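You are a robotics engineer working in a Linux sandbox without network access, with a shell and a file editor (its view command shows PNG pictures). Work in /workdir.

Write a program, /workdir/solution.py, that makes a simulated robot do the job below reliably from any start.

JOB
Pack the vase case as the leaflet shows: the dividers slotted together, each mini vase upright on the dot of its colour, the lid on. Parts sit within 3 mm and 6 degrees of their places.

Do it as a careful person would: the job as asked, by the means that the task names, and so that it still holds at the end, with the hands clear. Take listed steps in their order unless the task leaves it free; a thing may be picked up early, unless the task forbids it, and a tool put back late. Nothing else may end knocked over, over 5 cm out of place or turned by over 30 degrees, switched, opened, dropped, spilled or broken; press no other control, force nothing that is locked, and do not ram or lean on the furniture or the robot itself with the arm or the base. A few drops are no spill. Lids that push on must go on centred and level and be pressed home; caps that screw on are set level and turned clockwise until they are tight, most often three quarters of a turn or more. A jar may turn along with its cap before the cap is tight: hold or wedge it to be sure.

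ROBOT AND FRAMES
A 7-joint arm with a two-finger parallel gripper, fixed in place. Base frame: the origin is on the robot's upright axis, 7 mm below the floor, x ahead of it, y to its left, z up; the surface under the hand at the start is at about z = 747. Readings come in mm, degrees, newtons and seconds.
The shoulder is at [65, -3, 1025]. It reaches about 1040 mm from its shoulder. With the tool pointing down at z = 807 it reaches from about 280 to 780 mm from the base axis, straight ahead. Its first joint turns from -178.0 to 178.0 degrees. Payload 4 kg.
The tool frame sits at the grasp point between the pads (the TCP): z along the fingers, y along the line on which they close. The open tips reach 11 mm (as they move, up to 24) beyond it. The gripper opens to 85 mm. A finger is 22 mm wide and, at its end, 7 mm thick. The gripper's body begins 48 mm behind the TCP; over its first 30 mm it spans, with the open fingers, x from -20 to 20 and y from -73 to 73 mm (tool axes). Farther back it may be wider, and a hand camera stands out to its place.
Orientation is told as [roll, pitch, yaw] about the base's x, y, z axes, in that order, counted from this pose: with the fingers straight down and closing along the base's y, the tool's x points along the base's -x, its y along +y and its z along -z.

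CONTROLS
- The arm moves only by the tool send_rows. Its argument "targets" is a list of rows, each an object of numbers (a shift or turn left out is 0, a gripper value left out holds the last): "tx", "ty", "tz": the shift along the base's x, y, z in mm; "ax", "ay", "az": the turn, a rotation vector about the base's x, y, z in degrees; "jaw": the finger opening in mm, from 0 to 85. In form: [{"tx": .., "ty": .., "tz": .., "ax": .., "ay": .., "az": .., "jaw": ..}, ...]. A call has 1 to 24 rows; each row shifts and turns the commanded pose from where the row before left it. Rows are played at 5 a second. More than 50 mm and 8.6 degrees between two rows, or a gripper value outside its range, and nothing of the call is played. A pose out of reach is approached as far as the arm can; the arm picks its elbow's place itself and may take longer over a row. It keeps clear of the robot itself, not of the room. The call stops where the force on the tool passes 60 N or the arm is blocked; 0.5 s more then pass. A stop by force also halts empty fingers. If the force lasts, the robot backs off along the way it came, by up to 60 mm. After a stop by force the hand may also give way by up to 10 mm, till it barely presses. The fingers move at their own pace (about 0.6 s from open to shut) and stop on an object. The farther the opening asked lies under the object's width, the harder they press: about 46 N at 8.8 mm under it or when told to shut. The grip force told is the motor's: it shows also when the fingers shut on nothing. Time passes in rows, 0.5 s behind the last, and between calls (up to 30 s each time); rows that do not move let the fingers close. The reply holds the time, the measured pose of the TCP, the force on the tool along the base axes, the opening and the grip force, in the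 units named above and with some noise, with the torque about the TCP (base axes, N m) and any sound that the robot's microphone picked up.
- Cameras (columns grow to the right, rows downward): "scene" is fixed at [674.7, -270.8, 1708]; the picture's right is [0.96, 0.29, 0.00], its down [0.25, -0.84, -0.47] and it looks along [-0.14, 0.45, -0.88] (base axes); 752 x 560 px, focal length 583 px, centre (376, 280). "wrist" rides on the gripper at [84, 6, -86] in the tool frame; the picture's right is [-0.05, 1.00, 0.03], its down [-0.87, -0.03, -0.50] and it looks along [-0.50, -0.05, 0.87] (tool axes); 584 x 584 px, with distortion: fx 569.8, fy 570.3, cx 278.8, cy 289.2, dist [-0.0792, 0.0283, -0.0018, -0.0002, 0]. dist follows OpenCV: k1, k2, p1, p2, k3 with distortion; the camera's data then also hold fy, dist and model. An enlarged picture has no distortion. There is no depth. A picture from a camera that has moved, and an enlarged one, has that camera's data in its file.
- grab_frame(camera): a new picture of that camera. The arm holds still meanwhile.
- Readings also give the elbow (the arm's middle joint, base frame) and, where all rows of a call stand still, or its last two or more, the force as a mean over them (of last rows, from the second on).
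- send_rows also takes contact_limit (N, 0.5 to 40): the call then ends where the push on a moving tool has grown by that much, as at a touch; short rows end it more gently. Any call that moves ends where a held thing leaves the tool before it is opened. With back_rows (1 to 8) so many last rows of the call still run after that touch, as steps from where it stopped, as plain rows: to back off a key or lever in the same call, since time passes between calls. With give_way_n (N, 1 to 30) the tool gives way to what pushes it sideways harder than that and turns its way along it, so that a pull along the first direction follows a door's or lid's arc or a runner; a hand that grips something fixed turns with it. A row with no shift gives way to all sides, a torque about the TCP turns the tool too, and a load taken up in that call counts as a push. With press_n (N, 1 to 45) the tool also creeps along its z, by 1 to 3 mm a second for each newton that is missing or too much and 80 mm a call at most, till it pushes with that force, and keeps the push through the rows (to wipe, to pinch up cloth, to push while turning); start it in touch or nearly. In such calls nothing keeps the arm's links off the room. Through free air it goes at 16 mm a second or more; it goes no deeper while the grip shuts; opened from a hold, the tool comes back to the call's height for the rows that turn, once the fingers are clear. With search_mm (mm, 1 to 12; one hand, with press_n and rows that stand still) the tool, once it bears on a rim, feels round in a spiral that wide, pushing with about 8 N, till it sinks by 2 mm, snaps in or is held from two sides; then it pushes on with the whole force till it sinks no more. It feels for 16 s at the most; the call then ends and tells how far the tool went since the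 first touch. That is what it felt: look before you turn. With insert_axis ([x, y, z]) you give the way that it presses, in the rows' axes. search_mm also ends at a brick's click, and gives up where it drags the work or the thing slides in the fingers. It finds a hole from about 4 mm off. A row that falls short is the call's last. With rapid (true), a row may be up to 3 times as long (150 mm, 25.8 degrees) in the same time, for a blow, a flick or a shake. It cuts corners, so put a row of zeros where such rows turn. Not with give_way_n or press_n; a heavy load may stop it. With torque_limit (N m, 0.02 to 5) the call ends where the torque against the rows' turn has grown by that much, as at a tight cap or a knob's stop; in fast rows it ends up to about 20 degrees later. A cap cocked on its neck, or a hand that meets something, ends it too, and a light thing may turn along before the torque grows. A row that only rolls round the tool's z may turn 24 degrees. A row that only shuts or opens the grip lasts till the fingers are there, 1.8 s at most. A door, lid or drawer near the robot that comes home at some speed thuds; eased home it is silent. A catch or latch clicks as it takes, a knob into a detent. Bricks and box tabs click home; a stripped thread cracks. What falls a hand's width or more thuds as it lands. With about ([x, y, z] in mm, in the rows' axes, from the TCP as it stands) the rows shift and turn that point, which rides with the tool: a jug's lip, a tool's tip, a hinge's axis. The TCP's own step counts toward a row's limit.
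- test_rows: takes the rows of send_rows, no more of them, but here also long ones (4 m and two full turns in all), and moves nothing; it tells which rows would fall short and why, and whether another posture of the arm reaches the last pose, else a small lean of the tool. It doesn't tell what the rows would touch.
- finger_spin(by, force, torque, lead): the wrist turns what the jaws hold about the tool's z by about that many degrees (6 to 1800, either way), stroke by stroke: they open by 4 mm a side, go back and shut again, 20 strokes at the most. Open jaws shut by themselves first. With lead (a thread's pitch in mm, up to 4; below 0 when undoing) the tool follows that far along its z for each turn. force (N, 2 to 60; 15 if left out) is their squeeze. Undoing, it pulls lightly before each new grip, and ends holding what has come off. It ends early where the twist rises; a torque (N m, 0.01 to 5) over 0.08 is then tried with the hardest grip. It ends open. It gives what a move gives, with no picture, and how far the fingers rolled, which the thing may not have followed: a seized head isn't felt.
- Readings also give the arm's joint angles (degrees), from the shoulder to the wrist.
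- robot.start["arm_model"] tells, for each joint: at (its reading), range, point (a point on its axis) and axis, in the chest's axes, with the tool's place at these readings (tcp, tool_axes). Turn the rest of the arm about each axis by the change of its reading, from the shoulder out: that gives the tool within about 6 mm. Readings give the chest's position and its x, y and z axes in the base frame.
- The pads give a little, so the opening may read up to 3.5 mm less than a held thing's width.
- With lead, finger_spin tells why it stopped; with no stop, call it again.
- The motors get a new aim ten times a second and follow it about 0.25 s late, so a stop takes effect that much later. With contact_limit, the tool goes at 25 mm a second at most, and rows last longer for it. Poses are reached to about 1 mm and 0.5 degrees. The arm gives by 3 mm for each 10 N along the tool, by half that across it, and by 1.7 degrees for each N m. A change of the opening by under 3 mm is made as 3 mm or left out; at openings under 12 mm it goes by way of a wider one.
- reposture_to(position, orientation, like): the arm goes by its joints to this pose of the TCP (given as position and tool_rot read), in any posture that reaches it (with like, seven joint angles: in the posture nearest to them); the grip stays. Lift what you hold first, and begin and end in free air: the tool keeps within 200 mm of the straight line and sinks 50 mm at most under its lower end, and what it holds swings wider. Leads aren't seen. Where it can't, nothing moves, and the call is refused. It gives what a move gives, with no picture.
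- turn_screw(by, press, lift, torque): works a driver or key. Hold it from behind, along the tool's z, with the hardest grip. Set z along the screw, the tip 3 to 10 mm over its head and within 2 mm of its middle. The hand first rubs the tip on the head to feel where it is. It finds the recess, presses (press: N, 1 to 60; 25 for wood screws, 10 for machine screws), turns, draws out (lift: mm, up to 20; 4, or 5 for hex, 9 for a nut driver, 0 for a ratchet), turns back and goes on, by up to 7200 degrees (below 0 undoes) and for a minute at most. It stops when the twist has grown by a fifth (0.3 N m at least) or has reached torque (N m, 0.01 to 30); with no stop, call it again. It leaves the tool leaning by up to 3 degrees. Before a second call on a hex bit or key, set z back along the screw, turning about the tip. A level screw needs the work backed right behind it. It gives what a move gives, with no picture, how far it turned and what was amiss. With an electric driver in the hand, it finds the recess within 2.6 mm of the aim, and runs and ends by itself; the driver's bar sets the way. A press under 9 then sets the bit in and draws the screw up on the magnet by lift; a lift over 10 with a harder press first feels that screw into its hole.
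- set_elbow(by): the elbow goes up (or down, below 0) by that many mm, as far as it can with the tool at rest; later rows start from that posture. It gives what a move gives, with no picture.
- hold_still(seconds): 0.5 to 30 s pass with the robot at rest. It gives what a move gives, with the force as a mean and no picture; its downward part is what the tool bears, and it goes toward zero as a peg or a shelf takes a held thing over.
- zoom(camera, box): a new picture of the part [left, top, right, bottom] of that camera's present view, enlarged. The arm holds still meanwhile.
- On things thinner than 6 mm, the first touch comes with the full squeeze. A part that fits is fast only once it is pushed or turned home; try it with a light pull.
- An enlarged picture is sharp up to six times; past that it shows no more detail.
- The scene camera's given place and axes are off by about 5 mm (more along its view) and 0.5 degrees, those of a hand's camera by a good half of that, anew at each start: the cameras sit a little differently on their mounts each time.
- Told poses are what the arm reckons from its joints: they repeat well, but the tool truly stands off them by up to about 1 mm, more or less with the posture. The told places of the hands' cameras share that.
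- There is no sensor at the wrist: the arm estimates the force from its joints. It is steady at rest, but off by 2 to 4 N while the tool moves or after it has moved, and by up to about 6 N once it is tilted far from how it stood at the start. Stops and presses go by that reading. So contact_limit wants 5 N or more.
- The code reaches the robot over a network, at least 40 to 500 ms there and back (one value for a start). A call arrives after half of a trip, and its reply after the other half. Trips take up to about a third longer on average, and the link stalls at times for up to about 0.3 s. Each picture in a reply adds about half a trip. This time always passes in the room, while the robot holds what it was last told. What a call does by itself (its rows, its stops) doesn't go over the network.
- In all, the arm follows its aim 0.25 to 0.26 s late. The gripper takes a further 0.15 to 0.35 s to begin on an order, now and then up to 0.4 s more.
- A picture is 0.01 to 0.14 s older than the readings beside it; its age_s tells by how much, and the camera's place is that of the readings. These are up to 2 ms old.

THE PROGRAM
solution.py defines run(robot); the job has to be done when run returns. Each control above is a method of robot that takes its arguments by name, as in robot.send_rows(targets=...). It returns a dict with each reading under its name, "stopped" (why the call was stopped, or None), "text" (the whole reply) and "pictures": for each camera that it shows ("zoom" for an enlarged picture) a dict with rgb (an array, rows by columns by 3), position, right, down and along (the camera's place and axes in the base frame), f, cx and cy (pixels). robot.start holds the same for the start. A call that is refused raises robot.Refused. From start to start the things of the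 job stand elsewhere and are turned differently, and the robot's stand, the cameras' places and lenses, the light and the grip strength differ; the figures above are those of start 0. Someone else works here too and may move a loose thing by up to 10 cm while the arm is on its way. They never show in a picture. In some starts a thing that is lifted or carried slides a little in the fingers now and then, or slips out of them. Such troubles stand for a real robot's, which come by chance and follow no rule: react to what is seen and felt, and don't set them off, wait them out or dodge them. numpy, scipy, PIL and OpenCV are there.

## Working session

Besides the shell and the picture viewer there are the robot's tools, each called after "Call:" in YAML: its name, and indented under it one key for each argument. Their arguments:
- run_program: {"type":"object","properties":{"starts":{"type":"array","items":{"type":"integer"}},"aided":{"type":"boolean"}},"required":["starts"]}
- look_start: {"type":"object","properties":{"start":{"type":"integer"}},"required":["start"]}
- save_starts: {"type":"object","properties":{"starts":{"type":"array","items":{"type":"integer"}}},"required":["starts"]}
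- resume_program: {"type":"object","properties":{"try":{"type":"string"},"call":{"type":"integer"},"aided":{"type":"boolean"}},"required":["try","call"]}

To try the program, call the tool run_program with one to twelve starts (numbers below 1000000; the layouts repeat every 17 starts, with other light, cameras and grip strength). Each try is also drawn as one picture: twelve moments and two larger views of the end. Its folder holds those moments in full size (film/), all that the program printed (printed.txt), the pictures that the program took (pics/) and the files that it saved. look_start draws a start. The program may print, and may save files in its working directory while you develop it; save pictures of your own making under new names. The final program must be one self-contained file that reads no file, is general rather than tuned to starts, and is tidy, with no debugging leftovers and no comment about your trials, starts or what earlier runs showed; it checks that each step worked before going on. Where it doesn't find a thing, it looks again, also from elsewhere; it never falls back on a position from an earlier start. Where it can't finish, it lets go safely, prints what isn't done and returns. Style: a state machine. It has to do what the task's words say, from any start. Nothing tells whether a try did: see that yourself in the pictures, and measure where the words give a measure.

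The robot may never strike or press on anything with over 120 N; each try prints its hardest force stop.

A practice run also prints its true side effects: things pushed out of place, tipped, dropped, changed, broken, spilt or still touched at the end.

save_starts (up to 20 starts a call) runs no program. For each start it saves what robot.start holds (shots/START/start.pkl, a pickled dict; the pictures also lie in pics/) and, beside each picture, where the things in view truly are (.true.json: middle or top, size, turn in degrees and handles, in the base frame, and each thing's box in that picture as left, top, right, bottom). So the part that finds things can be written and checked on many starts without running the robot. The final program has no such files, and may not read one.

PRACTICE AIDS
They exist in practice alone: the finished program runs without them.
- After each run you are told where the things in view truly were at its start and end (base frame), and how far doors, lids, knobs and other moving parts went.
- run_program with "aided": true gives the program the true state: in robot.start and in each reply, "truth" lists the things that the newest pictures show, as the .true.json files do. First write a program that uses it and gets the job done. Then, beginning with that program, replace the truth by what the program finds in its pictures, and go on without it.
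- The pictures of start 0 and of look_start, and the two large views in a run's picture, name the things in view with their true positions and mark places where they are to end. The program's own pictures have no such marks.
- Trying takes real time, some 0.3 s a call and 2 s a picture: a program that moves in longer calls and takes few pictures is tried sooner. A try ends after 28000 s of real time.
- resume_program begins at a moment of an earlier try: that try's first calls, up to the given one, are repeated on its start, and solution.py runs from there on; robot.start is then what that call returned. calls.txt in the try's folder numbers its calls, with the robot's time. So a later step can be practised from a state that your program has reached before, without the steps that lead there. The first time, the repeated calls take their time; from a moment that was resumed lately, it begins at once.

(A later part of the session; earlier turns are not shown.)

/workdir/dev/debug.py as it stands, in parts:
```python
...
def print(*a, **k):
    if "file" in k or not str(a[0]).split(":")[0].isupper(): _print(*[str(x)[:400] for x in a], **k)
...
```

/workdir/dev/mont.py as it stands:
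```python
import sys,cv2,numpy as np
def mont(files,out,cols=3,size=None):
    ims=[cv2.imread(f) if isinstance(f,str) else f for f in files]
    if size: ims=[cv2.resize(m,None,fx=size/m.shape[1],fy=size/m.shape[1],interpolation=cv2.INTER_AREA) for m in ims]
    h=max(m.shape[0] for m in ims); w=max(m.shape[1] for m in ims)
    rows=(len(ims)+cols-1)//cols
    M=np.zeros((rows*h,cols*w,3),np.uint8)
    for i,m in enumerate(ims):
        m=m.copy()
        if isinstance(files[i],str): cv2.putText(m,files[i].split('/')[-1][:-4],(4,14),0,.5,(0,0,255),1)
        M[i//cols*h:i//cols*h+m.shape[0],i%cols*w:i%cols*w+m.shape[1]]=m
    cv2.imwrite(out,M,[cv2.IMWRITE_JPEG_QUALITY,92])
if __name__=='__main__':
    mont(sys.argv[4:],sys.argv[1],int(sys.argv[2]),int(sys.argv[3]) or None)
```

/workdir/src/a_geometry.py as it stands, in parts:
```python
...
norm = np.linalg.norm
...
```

Call:
run_program:
  starts: [7000,7001,7002,7003,7004,7005,7006,7007,7008,7009]

```text
start 7000: the program ran to its end; ended at 875 s after 537 calls; force stops 0; side effects: none; picture: runs/063_start7000/film.png
truly, at the start (base frame, mm): vase case middle [329.0, 328.0, 774.0], turned 84.0 degrees; long divider middle [446.0, 484.0, 772.0], turned 141.0 degrees; short divider middle [280.0, 604.0, 772.0], turned 140.0 degrees; short divider middle [294.0, 633.0, 772.0], turned 158.0 degrees; red mini vase middle [670.0, 376.0, 785.0], turned 111.0 degrees; orange mini vase middle [246.0, 454.0, 785.0], turned 139.0 degrees; yellow mini vase middle [532.0, 257.0, 785.0], turned -7.0 degrees; green mini vase middle [664.0, 104.0, 785.0], turned -40.0 degrees; blue mini vase middle [569.0, 84.0, 785.0], turned 87.0 degrees; purple mini vase middle [644.0, 204.0, 785.0], turned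 -117.0 degrees; clear case lid middle [128.0, 504.0, 789.0], turned 65.0 degrees; blue project board middle [404.0, 419.0, 757.0], turned -40.0 degrees
truly, at the end (base frame, mm): vase case middle [327.0, 329.0, 774.0], turned 84.0 degrees; long divider middle [328.0, 329.0, 778.0], turned 84.0 degrees; short divider middle [325.0, 305.0, 778.0], turned -5.0 degrees; short divider middle [330.0, 355.0, 778.0], turned 174.0 degrees; red mini vase middle [296.0, 281.0, 791.0], turned 174.0 degrees; orange mini vase middle [302.0, 333.0, 791.0], turned 84.0 degrees; yellow mini vase middle [307.0, 382.0, 791.0], turned -6.0 degrees; green mini vase middle [347.0, 276.0, 791.0], turned -6.0 degrees; blue mini vase middle [353.0, 326.0, 791.0], turned 174.0 degrees; purple mini vase middle [357.0, 378.0, 791.0], turned -96.0 degrees; clear case lid middle [327.0, 329.0, 812.0], turned 84.0 degrees; blue project board middle [404.0, 419.0, 757.0], turned -40.0 degrees; vase case leaflet middle [531.0, 699.0, 881.0], turned -44.0 degrees

start 7001: the program ran to its end; ended at 1124 s after 717 calls; force stops 0; side effects: none; picture: runs/063_start7001/film.png
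truly, at the start (base frame, mm): vase case middle [459.0, 243.0, 770.0], turned -51.0 degrees; long divider middle [590.0, 320.0, 769.0], turned 132.0 degrees; short divider middle [443.0, 459.0, 769.0], turned 133.0 degrees; short divider middle [442.0, 497.0, 769.0], turned 138.0 degrees; red mini vase middle [685.0, 47.0, 781.0], turned -12.0 degrees; orange mini vase middle [528.0, -27.0, 777.0], turned -75.0 degrees; yellow mini vase middle [781.0, 58.0, 781.0], turned -47.0 degrees; green mini vase middle [440.0, 101.0, 781.0], turned 173.0 degrees; blue mini vase middle [551.0, 83.0, 781.0], turned 40.0 degrees; purple mini vase middle [782.0, -124.0, 766.0], turned -104.0 degrees; clear case lid middle [237.0, 453.0, 785.0], turned -146.0 degrees
truly, at the end (base frame, mm): vase case middle [460.0, 243.0, 770.0], turned -51.0 degrees; long divider middle [459.0, 243.0, 774.0], turned 129.0 degrees; short divider middle [444.0, 263.0, 774.0], turned 39.0 degrees; short divider middle [475.0, 224.0, 774.0], turned -141.0 degrees; red mini vase middle [448.0, 298.0, 787.0], turned -51.0 degrees; orange mini vase middle [480.0, 259.0, 787.0], turned -51.0 degrees; yellow mini vase middle [510.0, 220.0, 787.0], turned -52.0 degrees; green mini vase middle [408.0, 266.0, 787.0], turned 128.0 degrees; blue mini vase middle [440.0, 227.0, 787.0], turned 39.0 degrees; purple mini vase middle [472.0, 187.0, 787.0], turned 38.0 degrees; clear case lid middle [459.0, 243.0, 809.0], turned 129.0 degrees; blue project board middle [517.0, 256.0, 753.0], turned -48.0 degrees; vase case leaflet middle [694.0, 488.0, 878.0], turned -46.0 degrees

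start 7002: the program ran to its end; ended at 889 s after 543 calls; force stops 0; side effects: none; picture: runs/063_start7002/film.png
truly, at the start (base frame, mm): vase case middle [467.0, 211.0, 769.0], turned -143.0 degrees; long divider middle [586.0, 325.0, 767.0], turned 136.0 degrees; short divider middle [387.0, 440.0, 767.0], turned 120.0 degrees; short divider middle [435.0, 476.0, 767.0], turned 142.0 degrees; red mini vase middle [632.0, 28.0, 780.0], turned 18.0 degrees; orange mini vase middle [727.0, 201.0, 780.0], turned -33.0 degrees; yellow mini vase middle [703.0, -112.0, 780.0], turned -101.0 degrees; green mini vase middle [814.0, 99.0, 780.0], turned -83.0 degrees; blue mini vase middle [768.0, 10.0, 780.0], turned -136.0 degrees; purple mini vase middle [681.0, 284.0, 780.0], turned 177.0 degrees; clear case lid middle [320.0, 358.0, 785.0], turned 142.0 degrees; blue project board middle [517.0, 253.0, 752.0], turned -44.0 degrees
truly, at the end (base frame, mm): vase case middle [467.0, 211.0, 769.0], turned -143.0 degrees; long divider middle [467.0, 211.0, 773.0], turned -143.0 degrees; short divider middle [487.0, 227.0, 773.0], turned -53.0 degrees; short divider middle [446.0, 196.0, 773.0], turned 127.0 degrees; red mini vase middle [524.0, 222.0, 786.0], turned 36.0 degrees; orange mini vase middle [482.0, 190.0, 786.0], turned -53.0 degrees; yellow mini vase middle [441.0, 160.0, 786.0], turned -144.0 degrees; green mini vase middle [493.0, 262.0, 786.0], turned -143.0 degrees; blue mini vase middle [450.0, 232.0, 786.0], turned -144.0 degrees; purple mini vase middle [409.0, 201.0, 786.0], turned 127.0 degrees; clear case lid middle [467.0, 212.0, 808.0], turned 37.0 degrees; blue project board middle [517.0, 253.0, 752.0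], turned -44.0 degrees; vase case leaflet middle [731.0, 489.0, 876.0], turned -33.0 degrees

start 7003: the program ran to its end; ended at 844 s after 561 calls; force stops 0; side effects: none; picture: runs/063_start7003/film.png
truly, at the start (base frame, mm): vase case middle [486.0, 265.0, 773.0], turned -139.0 degrees; long divider middle [586.0, 383.0, 771.0], turned 141.0 degrees; short divider middle [392.0, 457.0, 771.0], turned 150.0 degrees; short divider middle [425.0, 498.0, 771.0], turned 124.0 degrees; red mini vase middle [695.0, 199.0, 784.0], turned 55.0 degrees; orange mini vase middle [612.0, 246.0, 784.0], turned 128.0 degrees; yellow mini vase middle [698.0, 301.0, 784.0], turned -144.0 degrees; green mini vase middle [595.0, 92.0, 784.0], turned 75.0 degrees; blue mini vase middle [865.0, 105.0, 784.0], turned -85.0 degrees; purple mini vase middle [769.0, -13.0, 784.0], turned 0.0 degrees; clear case lid middle [247.0, 409.0, 788.0], turned -76.0 degrees; blue project board middle [523.0, 292.0, 756.0], turned -39.0 degrees
truly, at the end (base frame, mm): vase case middle [485.0, 265.0, 773.0], turned -139.0 degrees; long divider middle [485.0, 266.0, 777.0], turned -139.0 degrees; short divider middle [467.0, 249.0, 777.0], turned -49.0 degrees; short divider middle [505.0, 283.0, 777.0], turned -49.0 degrees; red mini vase middle [540.0, 280.0, 790.0], turned 42.0 degrees; orange mini vase middle [501.0, 246.0, 790.0], turned 132.0 degrees; yellow mini vase middle [463.0, 212.0, 790.0], turned -138.0 degrees; green mini vase middle [506.0, 318.0, 790.0], turned 131.0 degrees; blue mini vase middle [467.0, 284.0, 790.0], turned -139.0 degrees; purple mini vase middle [430.0, 250.0, 790.0], turned 131.0 degrees; clear case lid middle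 [485.0, 265.0, 812.0], turned -139.0 degrees; blue project board middle [523.0, 292.0, 756.0], turned -39.0 degrees; vase case leaflet middle [732.0, 536.0, 880.0], turned -50.0 degrees

start 7004: the program ran to its end; ended at 828 s after 579 calls; force stops 0; side effects: none; picture: runs/063_start7004/film.png
truly, at the start (base frame, mm): vase case middle [475.0, 169.0, 772.0], turned -155.0 degrees; long divider middle [606.0, 319.0, 770.0], turned 131.0 degrees; short divider middle [444.0, 452.0, 770.0], turned 117.0 degrees; short divider middle [495.0, 483.0, 770.0], turned 146.0 degrees; red mini vase middle [715.0, 19.0, 783.0], turned -30.0 degrees; orange mini vase middle [775.0, 183.0, 783.0], turned -117.0 degrees; yellow mini vase middle [601.0, -50.0, 783.0], turned 179.0 degrees; green mini vase middle [612.0, 54.0, 783.0], turned -64.0 degrees; blue mini vase middle [822.0, 112.0, 783.0], turned 175.0 degrees; purple mini vase middle [604.0, 125.0, 783.0], turned -69.0 degrees; clear case lid middle [287.0, 450.0, 787.0], turned 124.0 degrees; blue project board middle [545.0, 268.0, 756.0], turned -51.0 degrees
truly, at the end (base frame, mm): vase case middle [475.0, 168.0, 772.0], turned -155.0 degrees; long divider middle [475.0, 169.0, 776.0], turned -155.0 degrees; short divider middle [452.0, 158.0, 776.0], turned -66.0 degrees; short divider middle [498.0, 179.0, 776.0], turned 115.0 degrees; red mini vase middle [531.0, 166.0, 789.0], turned -66.0 degrees; orange mini vase middle [485.0, 146.0, 789.0], turned 114.0 degrees; yellow mini vase middle [440.0, 124.0, 789.0], turned -155.0 degrees; green mini vase middle [511.0, 211.0, 789.0], turned 25.0 degrees; blue mini vase middle [465.0, 190.0, 789.0], turned 25.0 degrees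; purple mini vase middle [420.0, 171.0, 789.0], turned 24.0 degrees; clear case lid middle [476.0, 168.0, 810.0], turned 25.0 degrees; blue project board middle [545.0, 268.0, 756.0], turned -51.0 degrees; vase case leaflet middle [787.0, 478.0, 880.0], turned -37.0 degrees

start 7005: the program ran to its end; ended at 1070 s after 699 calls; force stops 0; side effects: none; picture: runs/063_start7005/film.png
truly, at the start (base frame, mm): vase case middle [607.0, 269.0, 766.0], turned -90.0 degrees; long divider middle [686.0, 377.0, 764.0], turned 135.0 degrees; short divider middle [493.0, 485.0, 764.0], turned 139.0 degrees; short divider middle [536.0, 509.0, 764.0], turned 138.0 degrees; red mini vase middle [497.0, 157.0, 773.0], turned -159.0 degrees; orange mini vase middle [789.0, -53.0, 777.0], turned -89.0 degrees; yellow mini vase middle [676.0, 37.0, 777.0], turned 132.0 degrees; green mini vase middle [780.0, 259.0, 777.0], turned 33.0 degrees; blue mini vase middle [732.0, 163.0, 777.0], turned -34.0 degrees; purple mini vase middle [906.0, 139.0, 777.0], turned 97.0 degrees; clear case lid middle [333.0, 448.0, 781.0], turned -98.0 degrees
truly, at the end (base frame, mm): vase case middle [609.0, 269.0, 766.0], turned -89.0 degrees; long divider middle [609.0, 269.0, 770.0], turned -89.0 degrees; short divider middle [608.0, 294.0, 770.0], turned -178.0 degrees; short divider middle [609.0, 244.0, 770.0], turned -179.0 degrees; red mini vase middle [634.0, 321.0, 783.0], turned -90.0 degrees; orange mini vase middle [634.0, 270.0, 783.0], turned -180.0 degrees; yellow mini vase middle [635.0, 220.0, 783.0], turned -179.0 degrees; green mini vase middle [583.0, 319.0, 783.0], turned 0.0 degrees; blue mini vase middle [584.0, 269.0, 783.0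], turned 0.0 degrees; purple mini vase middle [584.0, 218.0, 783.0], turned -180.0 degrees; clear case lid middle [608.0, 270.0, 804.0], turned -89.0 degrees; blue project board middle [613.0, 297.0, 749.0], turned -45.0 degrees; vase case leaflet middle [856.0, 466.0, 874.0], turned -43.0 degrees
CARRY: the arm did not arrive: stopped in row 11: the held thing left the tool; the commanded pose is now the measured one

start 7006: the program ran to its end; ended at 1165 s after 698 calls; force stops 0; side effects: none; picture: runs/063_start7006/film.png
truly, at the start (base frame, mm): vase case middle [436.0, 296.0, 770.0], turned -132.0 degrees; long divider middle [519.0, 372.0, 768.0], turned 132.0 degrees; short divider middle [359.0, 503.0, 768.0], turned 132.0 degrees; short divider middle [385.0, 515.0, 768.0], turned 137.0 degrees; red mini vase middle [762.0, 3.0, 766.0], turned 60.0 degrees; orange mini vase middle [625.0, -93.0, 772.0], turned -51.0 degrees; yellow mini vase middle [736.0, 128.0, 780.0], turned -62.0 degrees; green mini vase middle [543.0, -66.0, 775.0], turned -4.0 degrees; blue mini vase middle [369.0, 175.0, 780.0], turned -72.0 degrees; purple mini vase middle [622.0, 156.0, 780.0], turned -34.0 degrees; clear case lid middle [231.0, 479.0, 784.0], turned -23.0 degrees; blue project board middle [450.0, 310.0, 753.0], turned -48.0 degrees; vase case leaflet middle [674.0, 520.0, 878.0], turned -46.0 degrees
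truly, at the end (base frame, mm): vase case middle [437.0, 295.0, 770.0], turned -132.0 degrees; long divider middle [437.0, 295.0, 773.0], turned -132.0 degrees; short divider middle [421.0, 277.0, 773.0], turned 138.0 degrees; short divider middle [453.0, 312.0, 773.0], turned -43.0 degrees; red mini vase middle [488.0, 314.0, 785.0], turned 138.0 degrees; orange mini vase middle [455.0, 278.0, 785.0], turned -42.0 degrees; yellow mini vase middle [423.0, 243.0, 785.0], turned -132.0 degrees; green mini vase middle [452.0, 346.0, 785.0], turned 48.0 degrees; blue mini vase middle [419.0, 311.0, 785.0], turned -132.0 degrees; purple mini vase middle [387.0, 274.0, 785.0], turned -42.0 degrees; clear case lid middle [438.0, 296.0, 806.0], turned -132.0 degrees; blue project board middle [450.0, 310.0, 753.0], turned -48.0 degrees; vase case leaflet middle [674.0, 520.0, 878.0], turned -46.0 degrees
GRASP: the yellow vase is no longer where it was

start 7007: the program ran to its end; ended at 830 s after 555 calls; force stops 0; side effects: none; picture: runs/063_start7007/film.png
truly, at the start (base frame, mm): vase case middle [435.0, 125.0, 764.0], turned 135.0 degrees; long divider middle [640.0, 265.0, 763.0], turned 130.0 degrees; short divider middle [487.0, 382.0, 763.0], turned 129.0 degrees; short divider middle [535.0, 395.0, 763.0], turned 131.0 degrees; red mini vase middle [733.0, 62.0, 775.0], turned 172.0 degrees; orange mini vase middle [695.0, -4.0, 775.0], turned -107.0 degrees; yellow mini vase middle [504.0, 33.0, 775.0], turned 5.0 degrees; green mini vase middle [835.0, 14.0, 775.0], turned -124.0 degrees; blue mini vase middle [691.0, -190.0, 775.0], turned -99.0 degrees; purple mini vase middle [750.0, 156.0, 775.0], turned -41.0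 degrees; clear case lid middle [347.0, 369.0, 779.0], turned -4.0 degrees; blue project board middle [569.0, 180.0, 748.0], turned -51.0 degrees
truly, at the end (base frame, mm): vase case middle [435.0, 125.0, 764.0], turned 135.0 degrees; long divider middle [435.0, 125.0, 768.0], turned 135.0 degrees; short divider middle [453.0, 108.0, 768.0], turned -135.0 degrees; short divider middle [418.0, 143.0, 768.0], turned -134.0 degrees; red mini vase middle [452.0, 72.0, 781.0], turned -135.0 degrees; orange mini vase middle [418.0, 108.0, 781.0], turned -136.0 degrees; yellow mini vase middle [383.0, 143.0, 781.0], turned 44.0 degrees; green mini vase middle [487.0, 107.0, 781.0], turned -46.0 degrees; blue mini vase middle [453.0, 143.0, 781.0], turned 44.0 degrees; purple mini vase middle [418.0, 177.0, 781.0], turned -46.0 degrees; clear case lid middle [435.0, 124.0, 802.0], turned -45.0 degrees; blue project board middle [569.0, 180.0, 748.0], turned -51.0 degrees
GRASP: the red vase is no longer where it was

start 7008: the program ran to its end; ended at 995 s after 536 calls; force stops 0; side effects: none; picture: runs/063_start7008/film.png
truly, at the start (base frame, mm): vase case middle [430.0, 271.0, 764.0], turned 63.0 degrees; long divider middle [556.0, 378.0, 762.0], turned 136.0 degrees; short divider middle [354.0, 496.0, 762.0], turned 126.0 degrees; short divider middle [434.0, 550.0, 762.0], turned 145.0 degrees; red mini vase middle [706.0, 269.0, 775.0], turned -72.0 degrees; orange mini vase middle [581.0, 111.0, 775.0], turned -39.0 degrees; yellow mini vase middle [764.0, 233.0, 775.0], turned -136.0 degrees; green mini vase middle [616.0, 210.0, 775.0], turned 85.0 degrees; blue mini vase middle [660.0, -73.0, 775.0], turned 16.0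 degrees; purple mini vase middle [733.0, 40.0, 775.0], turned -97.0 degrees; clear case lid middle [188.0, 459.0, 779.0], turned -154.0 degrees
truly, at the end (base frame, mm): vase case middle [429.0, 271.0, 764.0], turned 62.0 degrees; long divider middle [429.0, 271.0, 768.0], turned -118.0 degrees; short divider middle [417.0, 249.0, 768.0], turned -27.0 degrees; short divider middle [440.0, 293.0, 768.0], turned -28.0 degrees; red mini vase middle [383.0, 237.0, 781.0], turned -118.0 degrees; orange mini vase middle [406.0, 283.0, 781.0], turned -27.0 degrees; yellow mini vase middle [430.0, 328.0, 781.0], turned -28.0 degrees; green mini vase middle [428.0, 214.0, 781.0], turned 62.0 degrees; blue mini vase middle [451.0, 258.0, 781.0], turned 63.0 degrees; purple mini vase middle [475.0, 303.0, 781.0], turned -118.0 degrees; clear case lid middle [430.0, 271.0, 802.0], turned -118.0 degrees; blue project board middle [488.0, 307.0, 747.0], turned -44.0 degrees; vase case leaflet middle [640.0, 593.0, 871.0], turned -51.0 degrees

start 7009: the program ran to its end; ended at 936 s after 564 calls; force stops 0; side effects: none; picture: runs/063_start7009/film.png
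truly, at the start (base frame, mm): vase case middle [528.0, 266.0, 757.0], turned -146.0 degrees; long divider middle [609.0, 371.0, 755.0], turned 128.0 degrees; short divider middle [429.0, 487.0, 755.0], turned 134.0 degrees; short divider middle [464.0, 512.0, 755.0], turned 132.0 degrees; red mini vase middle [689.0, 249.0, 767.0], turned 34.0 degrees; orange mini vase middle [501.0, 65.0, 763.0], turned -61.0 degrees; yellow mini vase middle [829.0, 121.0, 767.0], turned -114.0 degrees; green mini vase middle [375.0, 302.0, 767.0], turned 96.0 degrees; blue mini vase middle [651.0, -24.0, 767.0], turned 94.0 degrees; purple mini vase middle [776.0, 176.0, 767.0], turned -144.0 degrees; clear case lid middle [259.0, 478.0, 772.0], turned -12.0 degrees; blue project board middle [532.0, 293.0, 740.0], turned -46.0 degrees
truly, at the end (base frame, mm): vase case middle [529.0, 267.0, 757.0], turned -146.0 degrees; long divider middle [529.0, 267.0, 761.0], turned -146.0 degrees; short divider middle [508.0, 253.0, 761.0], turned -56.0 degrees; short divider middle [549.0, 281.0, 761.0], turned -56.0 degrees; red mini vase middle [584.0, 274.0, 773.0], turned 34.0 degrees; orange mini vase middle [543.0, 246.0, 773.0], turned -56.0 degrees; yellow mini vase middle [502.0, 219.0, 773.0], turned -56.0 degrees; green mini vase middle [555.0, 316.0, 773.0], turned 34.0 degrees; blue mini vase middle [515.0, 288.0, 773.0], turned 124.0 degrees; purple mini vase middle [474.0, 260.0, 773.0], turned -146.0 degrees; clear case lid middle [529.0, 268.0, 795.0], turned 34.0 degrees; blue project board middle [532.0, 293.0, 740.0], turned -46.0 degrees; vase case leaflet middle [667.0, 582.0, 865.0], turned -42.0 degrees
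```

```bash
cd /workdir && cat > /tmp/m63.py <<'EOF'
import numpy as np
# case, long, short, short, red, orange, yellow, green, blue, purple, lid : x y z yaw
D={
7000:"327 329 774 84;328 329 778 84;325 305 778 -5;330 355 778 174;296 281 791 174;302 333 791 84;307 382 791 -6;347 276 791 -6;353 326 791 174;357 378 791 -96;327 329 812 84",
7001:"460 243 770 -51;459 243 774 129;444 263 774 39;475 224 774 -141;448 298 787 -51;480 259 787 -51;510 220 787 -52;408 266 787 128;440 227 787 39;472 187 787 38;459 243 809 129",
7002:"467 211 769 -143;467 211 773 -143;487 227 773 -53;446 196 773 127;524 222 786 36;482 190 786 -53;441 160 786 -144;493 262 786 -143;450 232 786 -144;409 201 786 127;467 212 808 37",
7003:"485 265 773 -139;485 266 777 -139;467 249 777 -49;505 283 777 -49;540 280 790 42;501 246 790 132;463 212 790 -138;506 318 790 131;467 284 790 -139;430 250 790 131;485 265 812 -139",
7004:"475 168 772 -155;475 169 776 -155;452 158 776 -66;498 179 776 115;531 166 789 -66;485 146 789 114;440 124 789 -155;511 211 789 25;465 190 789 25;420 171 789 24;476 168 810 25",
7005:"609 269 766 -89;609 269 770 -89;608 294 770 -178;609 244 770 -179;634 321 783 -90;634 270 783 -180;635 220 783 -179;583 319 783 0;584 269 783 0;584 218 783 -180;608 270 804 -89",
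7006:"437 295 770 -132;437 295 773 -132;421 277 773 138;453 312 773 -43;488 314 785 138;455 278 785 -42;423 243 785 -132;452 346 785 48;419 311 785 -132;387 274 785 -42;438 296 806 -132",
7007:"435 125 764 135;435 125 768 135;453 108 768 -135;418 143 768 -134;452 72 781 -135;418 108 781 -136;383 143 781 44;487 107 781 -46;453 143 781 44;418 177 781 -46;435 124 802 -45",
7008:"429 271 764 62;429 271 768 -118;417 249 768 -27;440 293 768 -28;383 237 781 -118;406 283 781 -27;430 328 781 -28;428 214 781 62;451 258 781 63;475 303 781 -118;430 271 802 -118",
7009:"529 267 757 -146;529 267 761 -146;508 253 761 -56;549 281 761 -56;584 274 773 34;543 246 773 -56;502 219 773 -56;555 316 773 34;515 288 773 124;474 260 773 -146;529 268 795 34",
}
for s,t in D.items():
    a=np.array([[float(v) for v in r.split()] for r in t.split(';')])
    c=a[0];th=np.radians(c[3]);R=np.array([[np.cos(th),np.sin(th)],[-np.sin(th),np.cos(th)]])
    p=(a[1:,:2]-c[:2])@R.T;z=a[1:,2]-c[2];ang=(a[1:,3]-c[3]+45)%90-45
    nom=np.array([[0,0],[np.sign(p[1,0])*25,0],[np.sign(p[2,0])*25,0],[-50,25],[0,25],[50,25],[-50,-25],[0,-25],[50,-25],[0,0]])
    k=(p*nom).sum()/(nom*nom).sum()
    e=np.linalg.norm(p-k*nom,axis=1)
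    print(s,'scale %.3f'%k,'max off %.1f mm'%e.max(),'max turn %.0f'%abs(ang).max(),'z',z.astype(int))
EOF
python /tmp/m63.py; ls runs/063_start7000 runs/063_start7000/film; for s in 7000 7001 7002 7003 7004 7005 7006 7007 7008 7009; do echo "$s: $(cat runs/063_start$s/printed.txt | tr '\n' '|' | cut -c1-250)"; done
```

```text
7000 scale 1.019 max off 1.5 mm max turn 1 z [ 4  4  4 17 17 17 17 17 17 38]
7001 scale 1.009 max off 1.4 mm max turn 1 z [ 4  4  4 17 17 17 17 17 17 39]
7002 scale 1.036 max off 1.4 mm max turn 1 z [ 4  4  4 17 17 17 17 17 17 39]
7003 scale 1.021 max off 1.5 mm max turn 1 z [ 4  4  4 17 17 17 17 17 17 39]
7004 scale 0.997 max off 1.6 mm max turn 1 z [ 4  4  4 17 17 17 17 17 17 38]
7005 scale 1.010 max off 1.4 mm max turn 1 z [ 4  4  4 17 17 17 17 17 17 38]
7006 scale 0.964 max off 1.4 mm max turn 1 z [ 3  3  3 15 15 15 15 15 15 36]
7007 scale 0.986 max off 1.0 mm max turn 1 z [ 4  4  4 17 17 17 17 17 17 38]
7008 scale 1.015 max off 1.2 mm max turn 1 z [ 4  4  4 17 17 17 17 17 17 38]
7009 scale 0.992 max off 1.4 mm max turn 0 z [ 4  4  4 16 16 16 16 16 16 38]
runs/063_start7000:
calls.txt
film
film.png
pics
printed.txt
solution.py

runs/063_start7000/film:
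00_0s.png
01_39s.png
02_81s.png
03_121s.png
04_152s.png
05_219s.png
06_279s.png
07_383s.png
08_474s.png
09_649s.png
10_760s.png
11_875s.png
7000: 
7001: 
7002: 
7003: 
7004: 
7005: CARRY: the arm did not arrive: stopped in row 11: the held thing left the tool; the commanded pose is now the measured one|
7006: GRASP: the yellow vase is no longer where it was|
7007: GRASP: the red vase is no longer where it was|
7008: 
7009: 
```

View /workdir/runs/063_start7005/film.png

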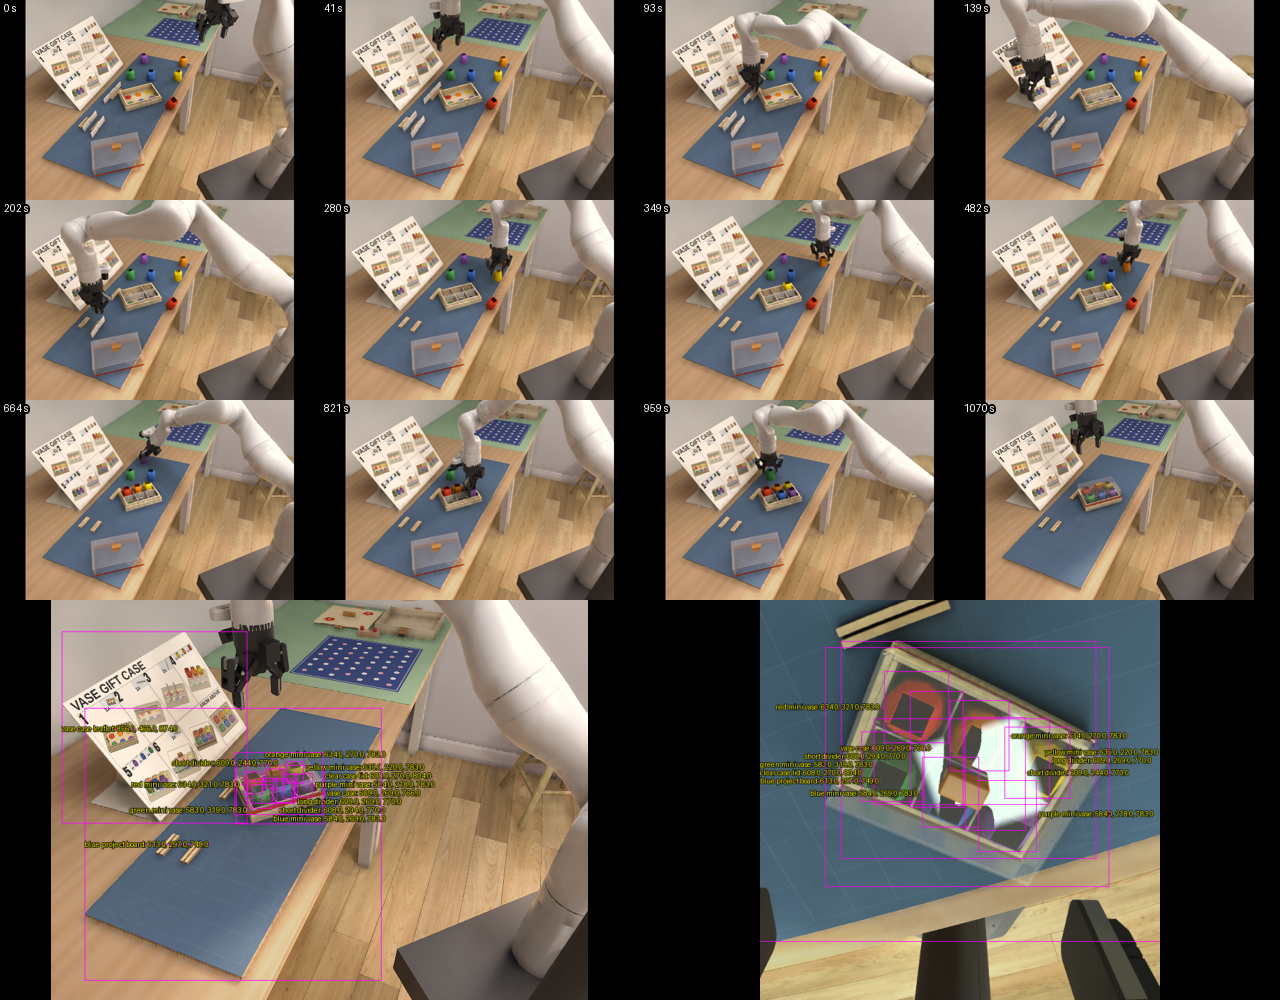

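```bash
cd /workdir && cmp solution.py runs/063_start7009/solution.py && echo same-file; grep -n -i -E "left the tool|thud|stopped" runs/063_start70*/calls.txt | cut -c1-220 | head -20; head -3 runs/063_start7005/calls.txt | cut -c1-200; echo; grep -n -E "open\(|imwrite|imread|pickle|truth|np\.save|np\.load|print\(" solution.py; grep -n -i -E "#.*(start [0-9]|trial|earlier run|debug|TODO)" solution.py; python - <<'EOF'
from PIL import Image
import glob
ims=[]
for s in range(7000,7010):
    f=sorted(glob.glob(f'/workdir/runs/063_start{s}/film/*.png'))[-1]
    im=Image.open(f).convert('RGB'); ims.append(im)
print(ims[0].size)
w,h=480,358
M=Image.new('RGB',(w*4,h*3))
for i,im in enumerate(ims):
    W,H=im.size
    M.paste(im.resize((w,h),Image.LANCZOS),((i%4)*w,(i//4)*h))
M.save('/workdir/v/ends63.jpg',quality=90)
EOF
```

```text
same-file
1 16.9 s reposture_to
2 17.1 s grab_frame
3 22.6 s send_rows

1821:                print(f"{state.name}: {trouble}")
2260:        print("Not done:", ", ".join(part.name for part in self.world.loose()) or "the survey or the last check")
(640, 400)
```

View /workdir/v/ends63.jpg

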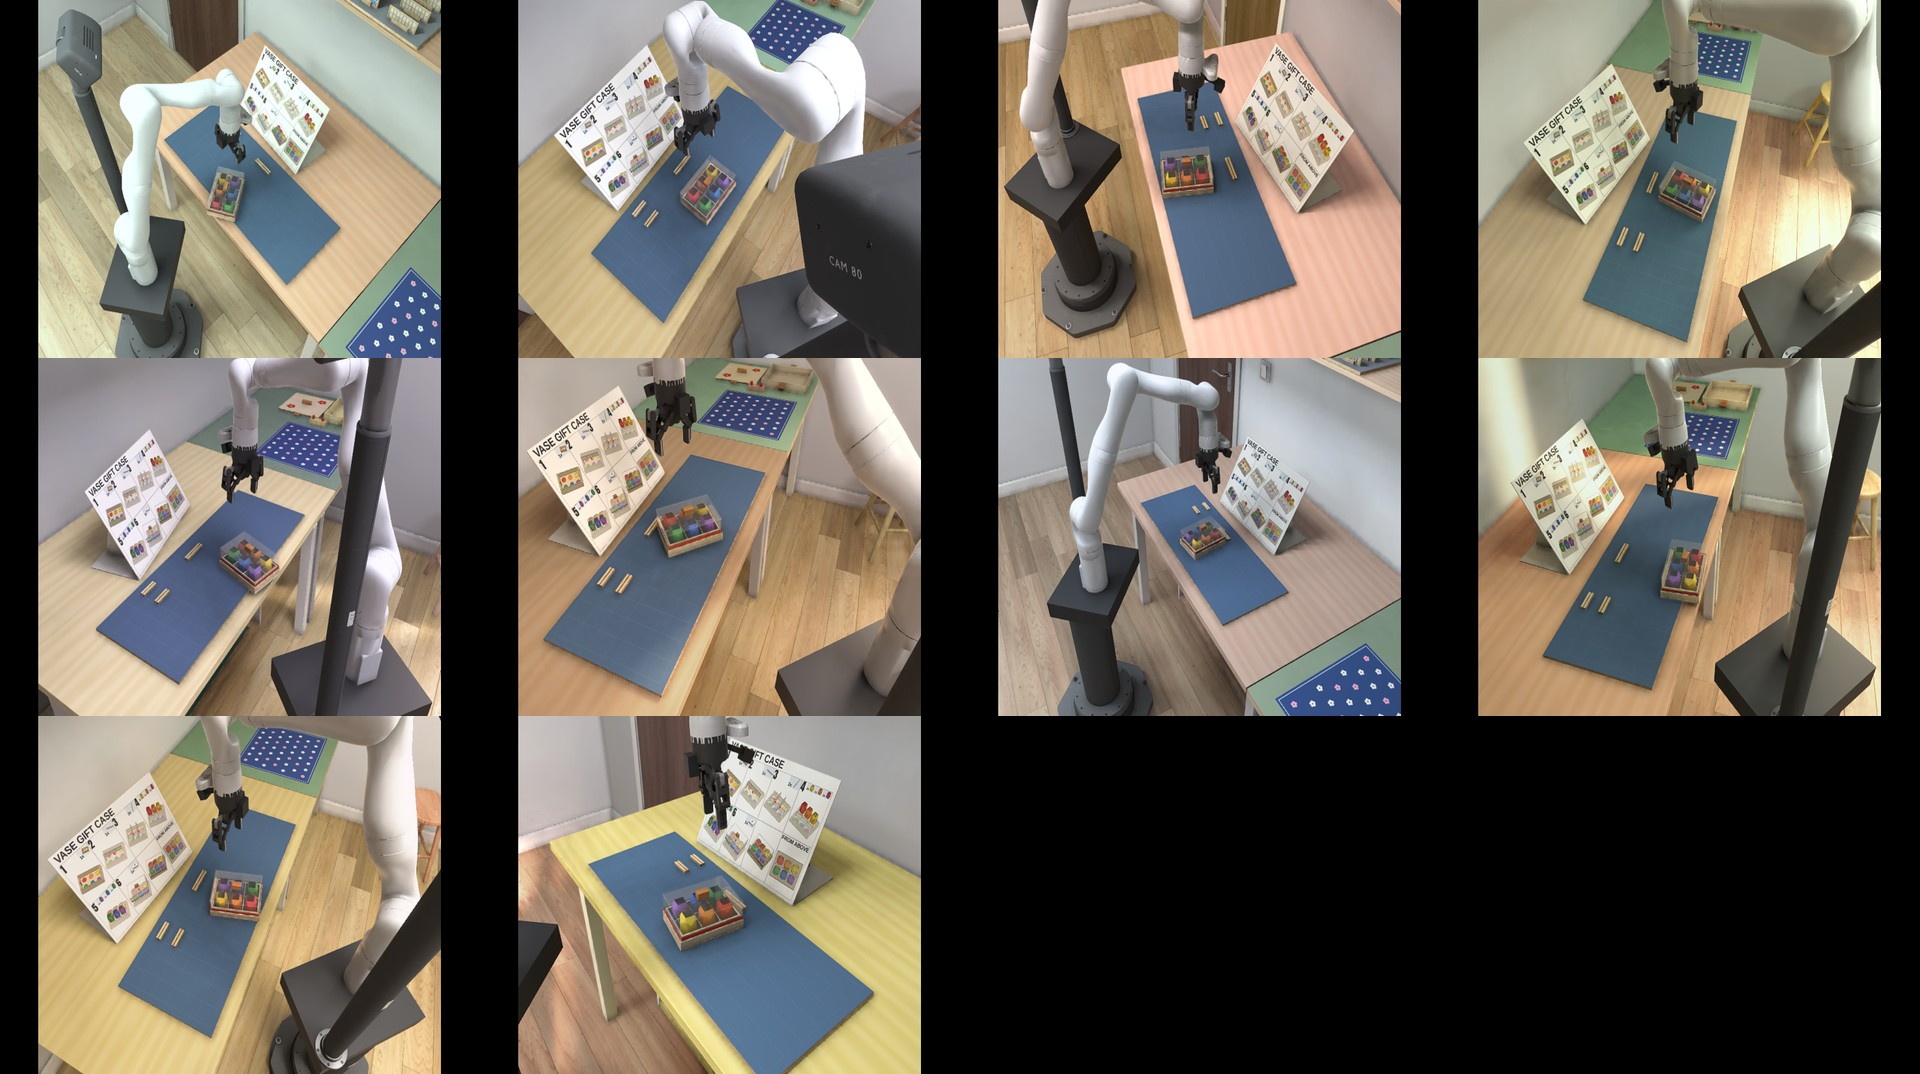

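```bash
cd /workdir && awk '$2>335 && $2<490' runs/063_start7005/calls.txt | grep -E "grab|zoom" | awk '{printf "%s:%s ", $1,$2}'; echo; ls runs/063_start7005/pics | grep png | wc -l; ls runs/063_start7005/pics | grep png | tr '\n' ' ' | cut -c1-2500
```

```text
197:337.7 200:344.3 258:413.4 263:421.1 265:425.4 267:429.6 269:433.8 271:440.6 273:445.0 275:448.2 277:451.4 279:457.4 282:463.5 
86
000_scene.png 000_wrist.png 003_scene.png 006_wrist.png 008_wrist.png 011_wrist.png 013_wrist.png 016_wrist.png 019_wrist.png 021_wrist.png 024_wrist.png 026_wrist.png 029_wrist.png 031_wrist.png 034_wrist.png 037_wrist.png 041_wrist.png 059_wrist.png 066_wrist.png 070_wrist.png 078_wrist.png 081_wrist.png 085_wrist.png 101_wrist.png 107_wrist.png 111_wrist.png 119_wrist.png 121_wrist.png 125_wrist.png 140_wrist.png 147_wrist.png 150_wrist.png 158_wrist.png 160_wrist.png 164_wrist.png 215_wrist.png 220_wrist.png 227_wrist.png 229_wrist.png 232_wrist.png 294_wrist.png 299_wrist.png 301_wrist.png 303_wrist.png 306_wrist.png 308_wrist.png 310_wrist.png 312_wrist.png 314_wrist.png 317_wrist.png 320_wrist.png 367_wrist.png 372_wrist.png 379_wrist.png 381_wrist.png 384_wrist.png 431_wrist.png 436_wrist.png 442_wrist.png 444_wrist.png 448_wrist.png 503_wrist.png 512_wrist.png 514_wrist.png 516_wrist.png 519_wrist.png 521_wrist.png 524_wrist.png 574_wrist.png 580_wrist.png 586_wrist.png 588_wrist.png 591_wrist.png 641_wrist.png 646_wrist.png 653_wrist.png 655_wrist.png 658_wrist.png 704_wrist.png 709_wrist.png 715_wrist.png 717_wrist.png 721_wrist.png 739_wrist.png 745_wrist.png 753_wrist.png 
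```

```bash
cd /workdir && P=runs/063_start7005/pics && python dev/mont.py v/a.jpg 5 320 $P/232_wrist.png $P/294_wrist.png $P/299_wrist.png $P/301_wrist.png $P/303_wrist.png $P/306_wrist.png $P/308_wrist.png $P/310_wrist.png $P/312_wrist.png $P/314_wrist.png $P/317_wrist.png $P/320_wrist.png $P/367_wrist.png $P/372_wrist.png $P/503_wrist.png $P/512_wrist.png $P/514_wrist.png $P/519_wrist.png $P/524_wrist.png $P/574_wrist.png
```

```text
(no output)
```

View /workdir/v/a.jpg

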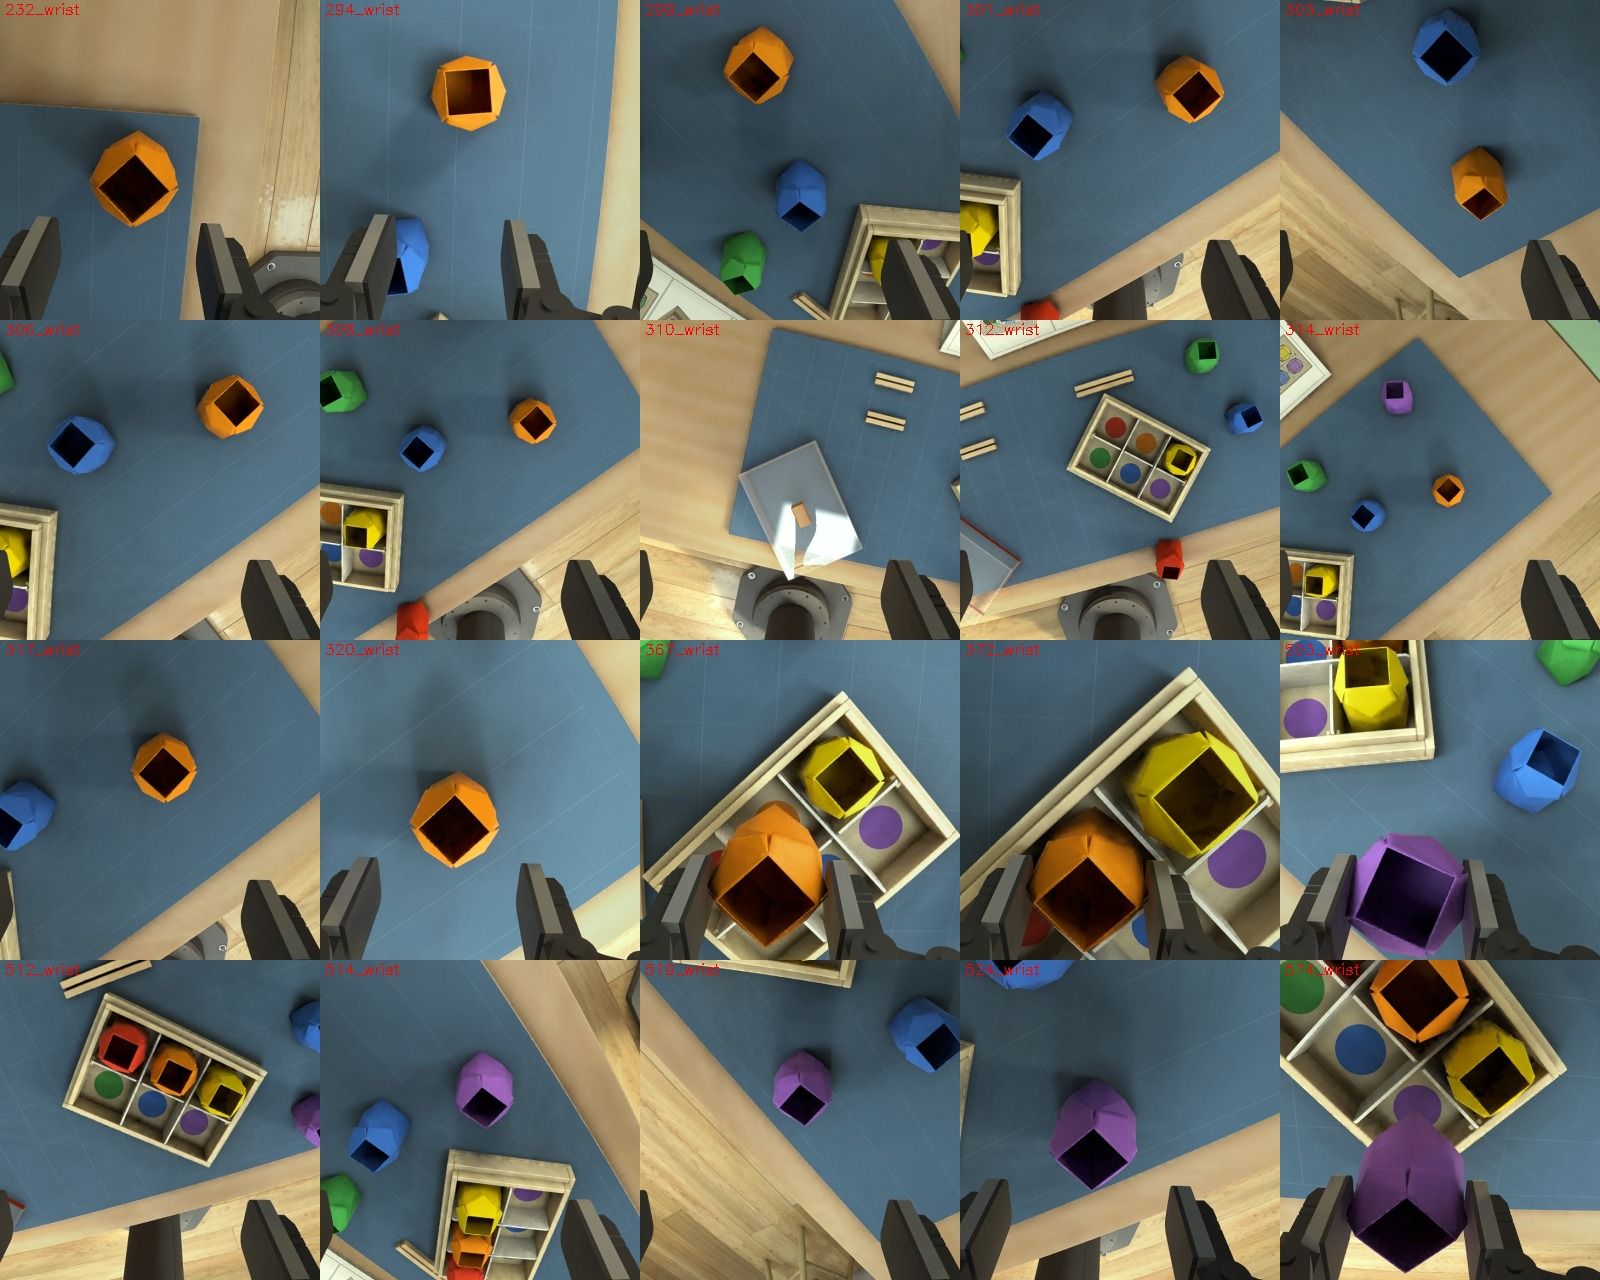

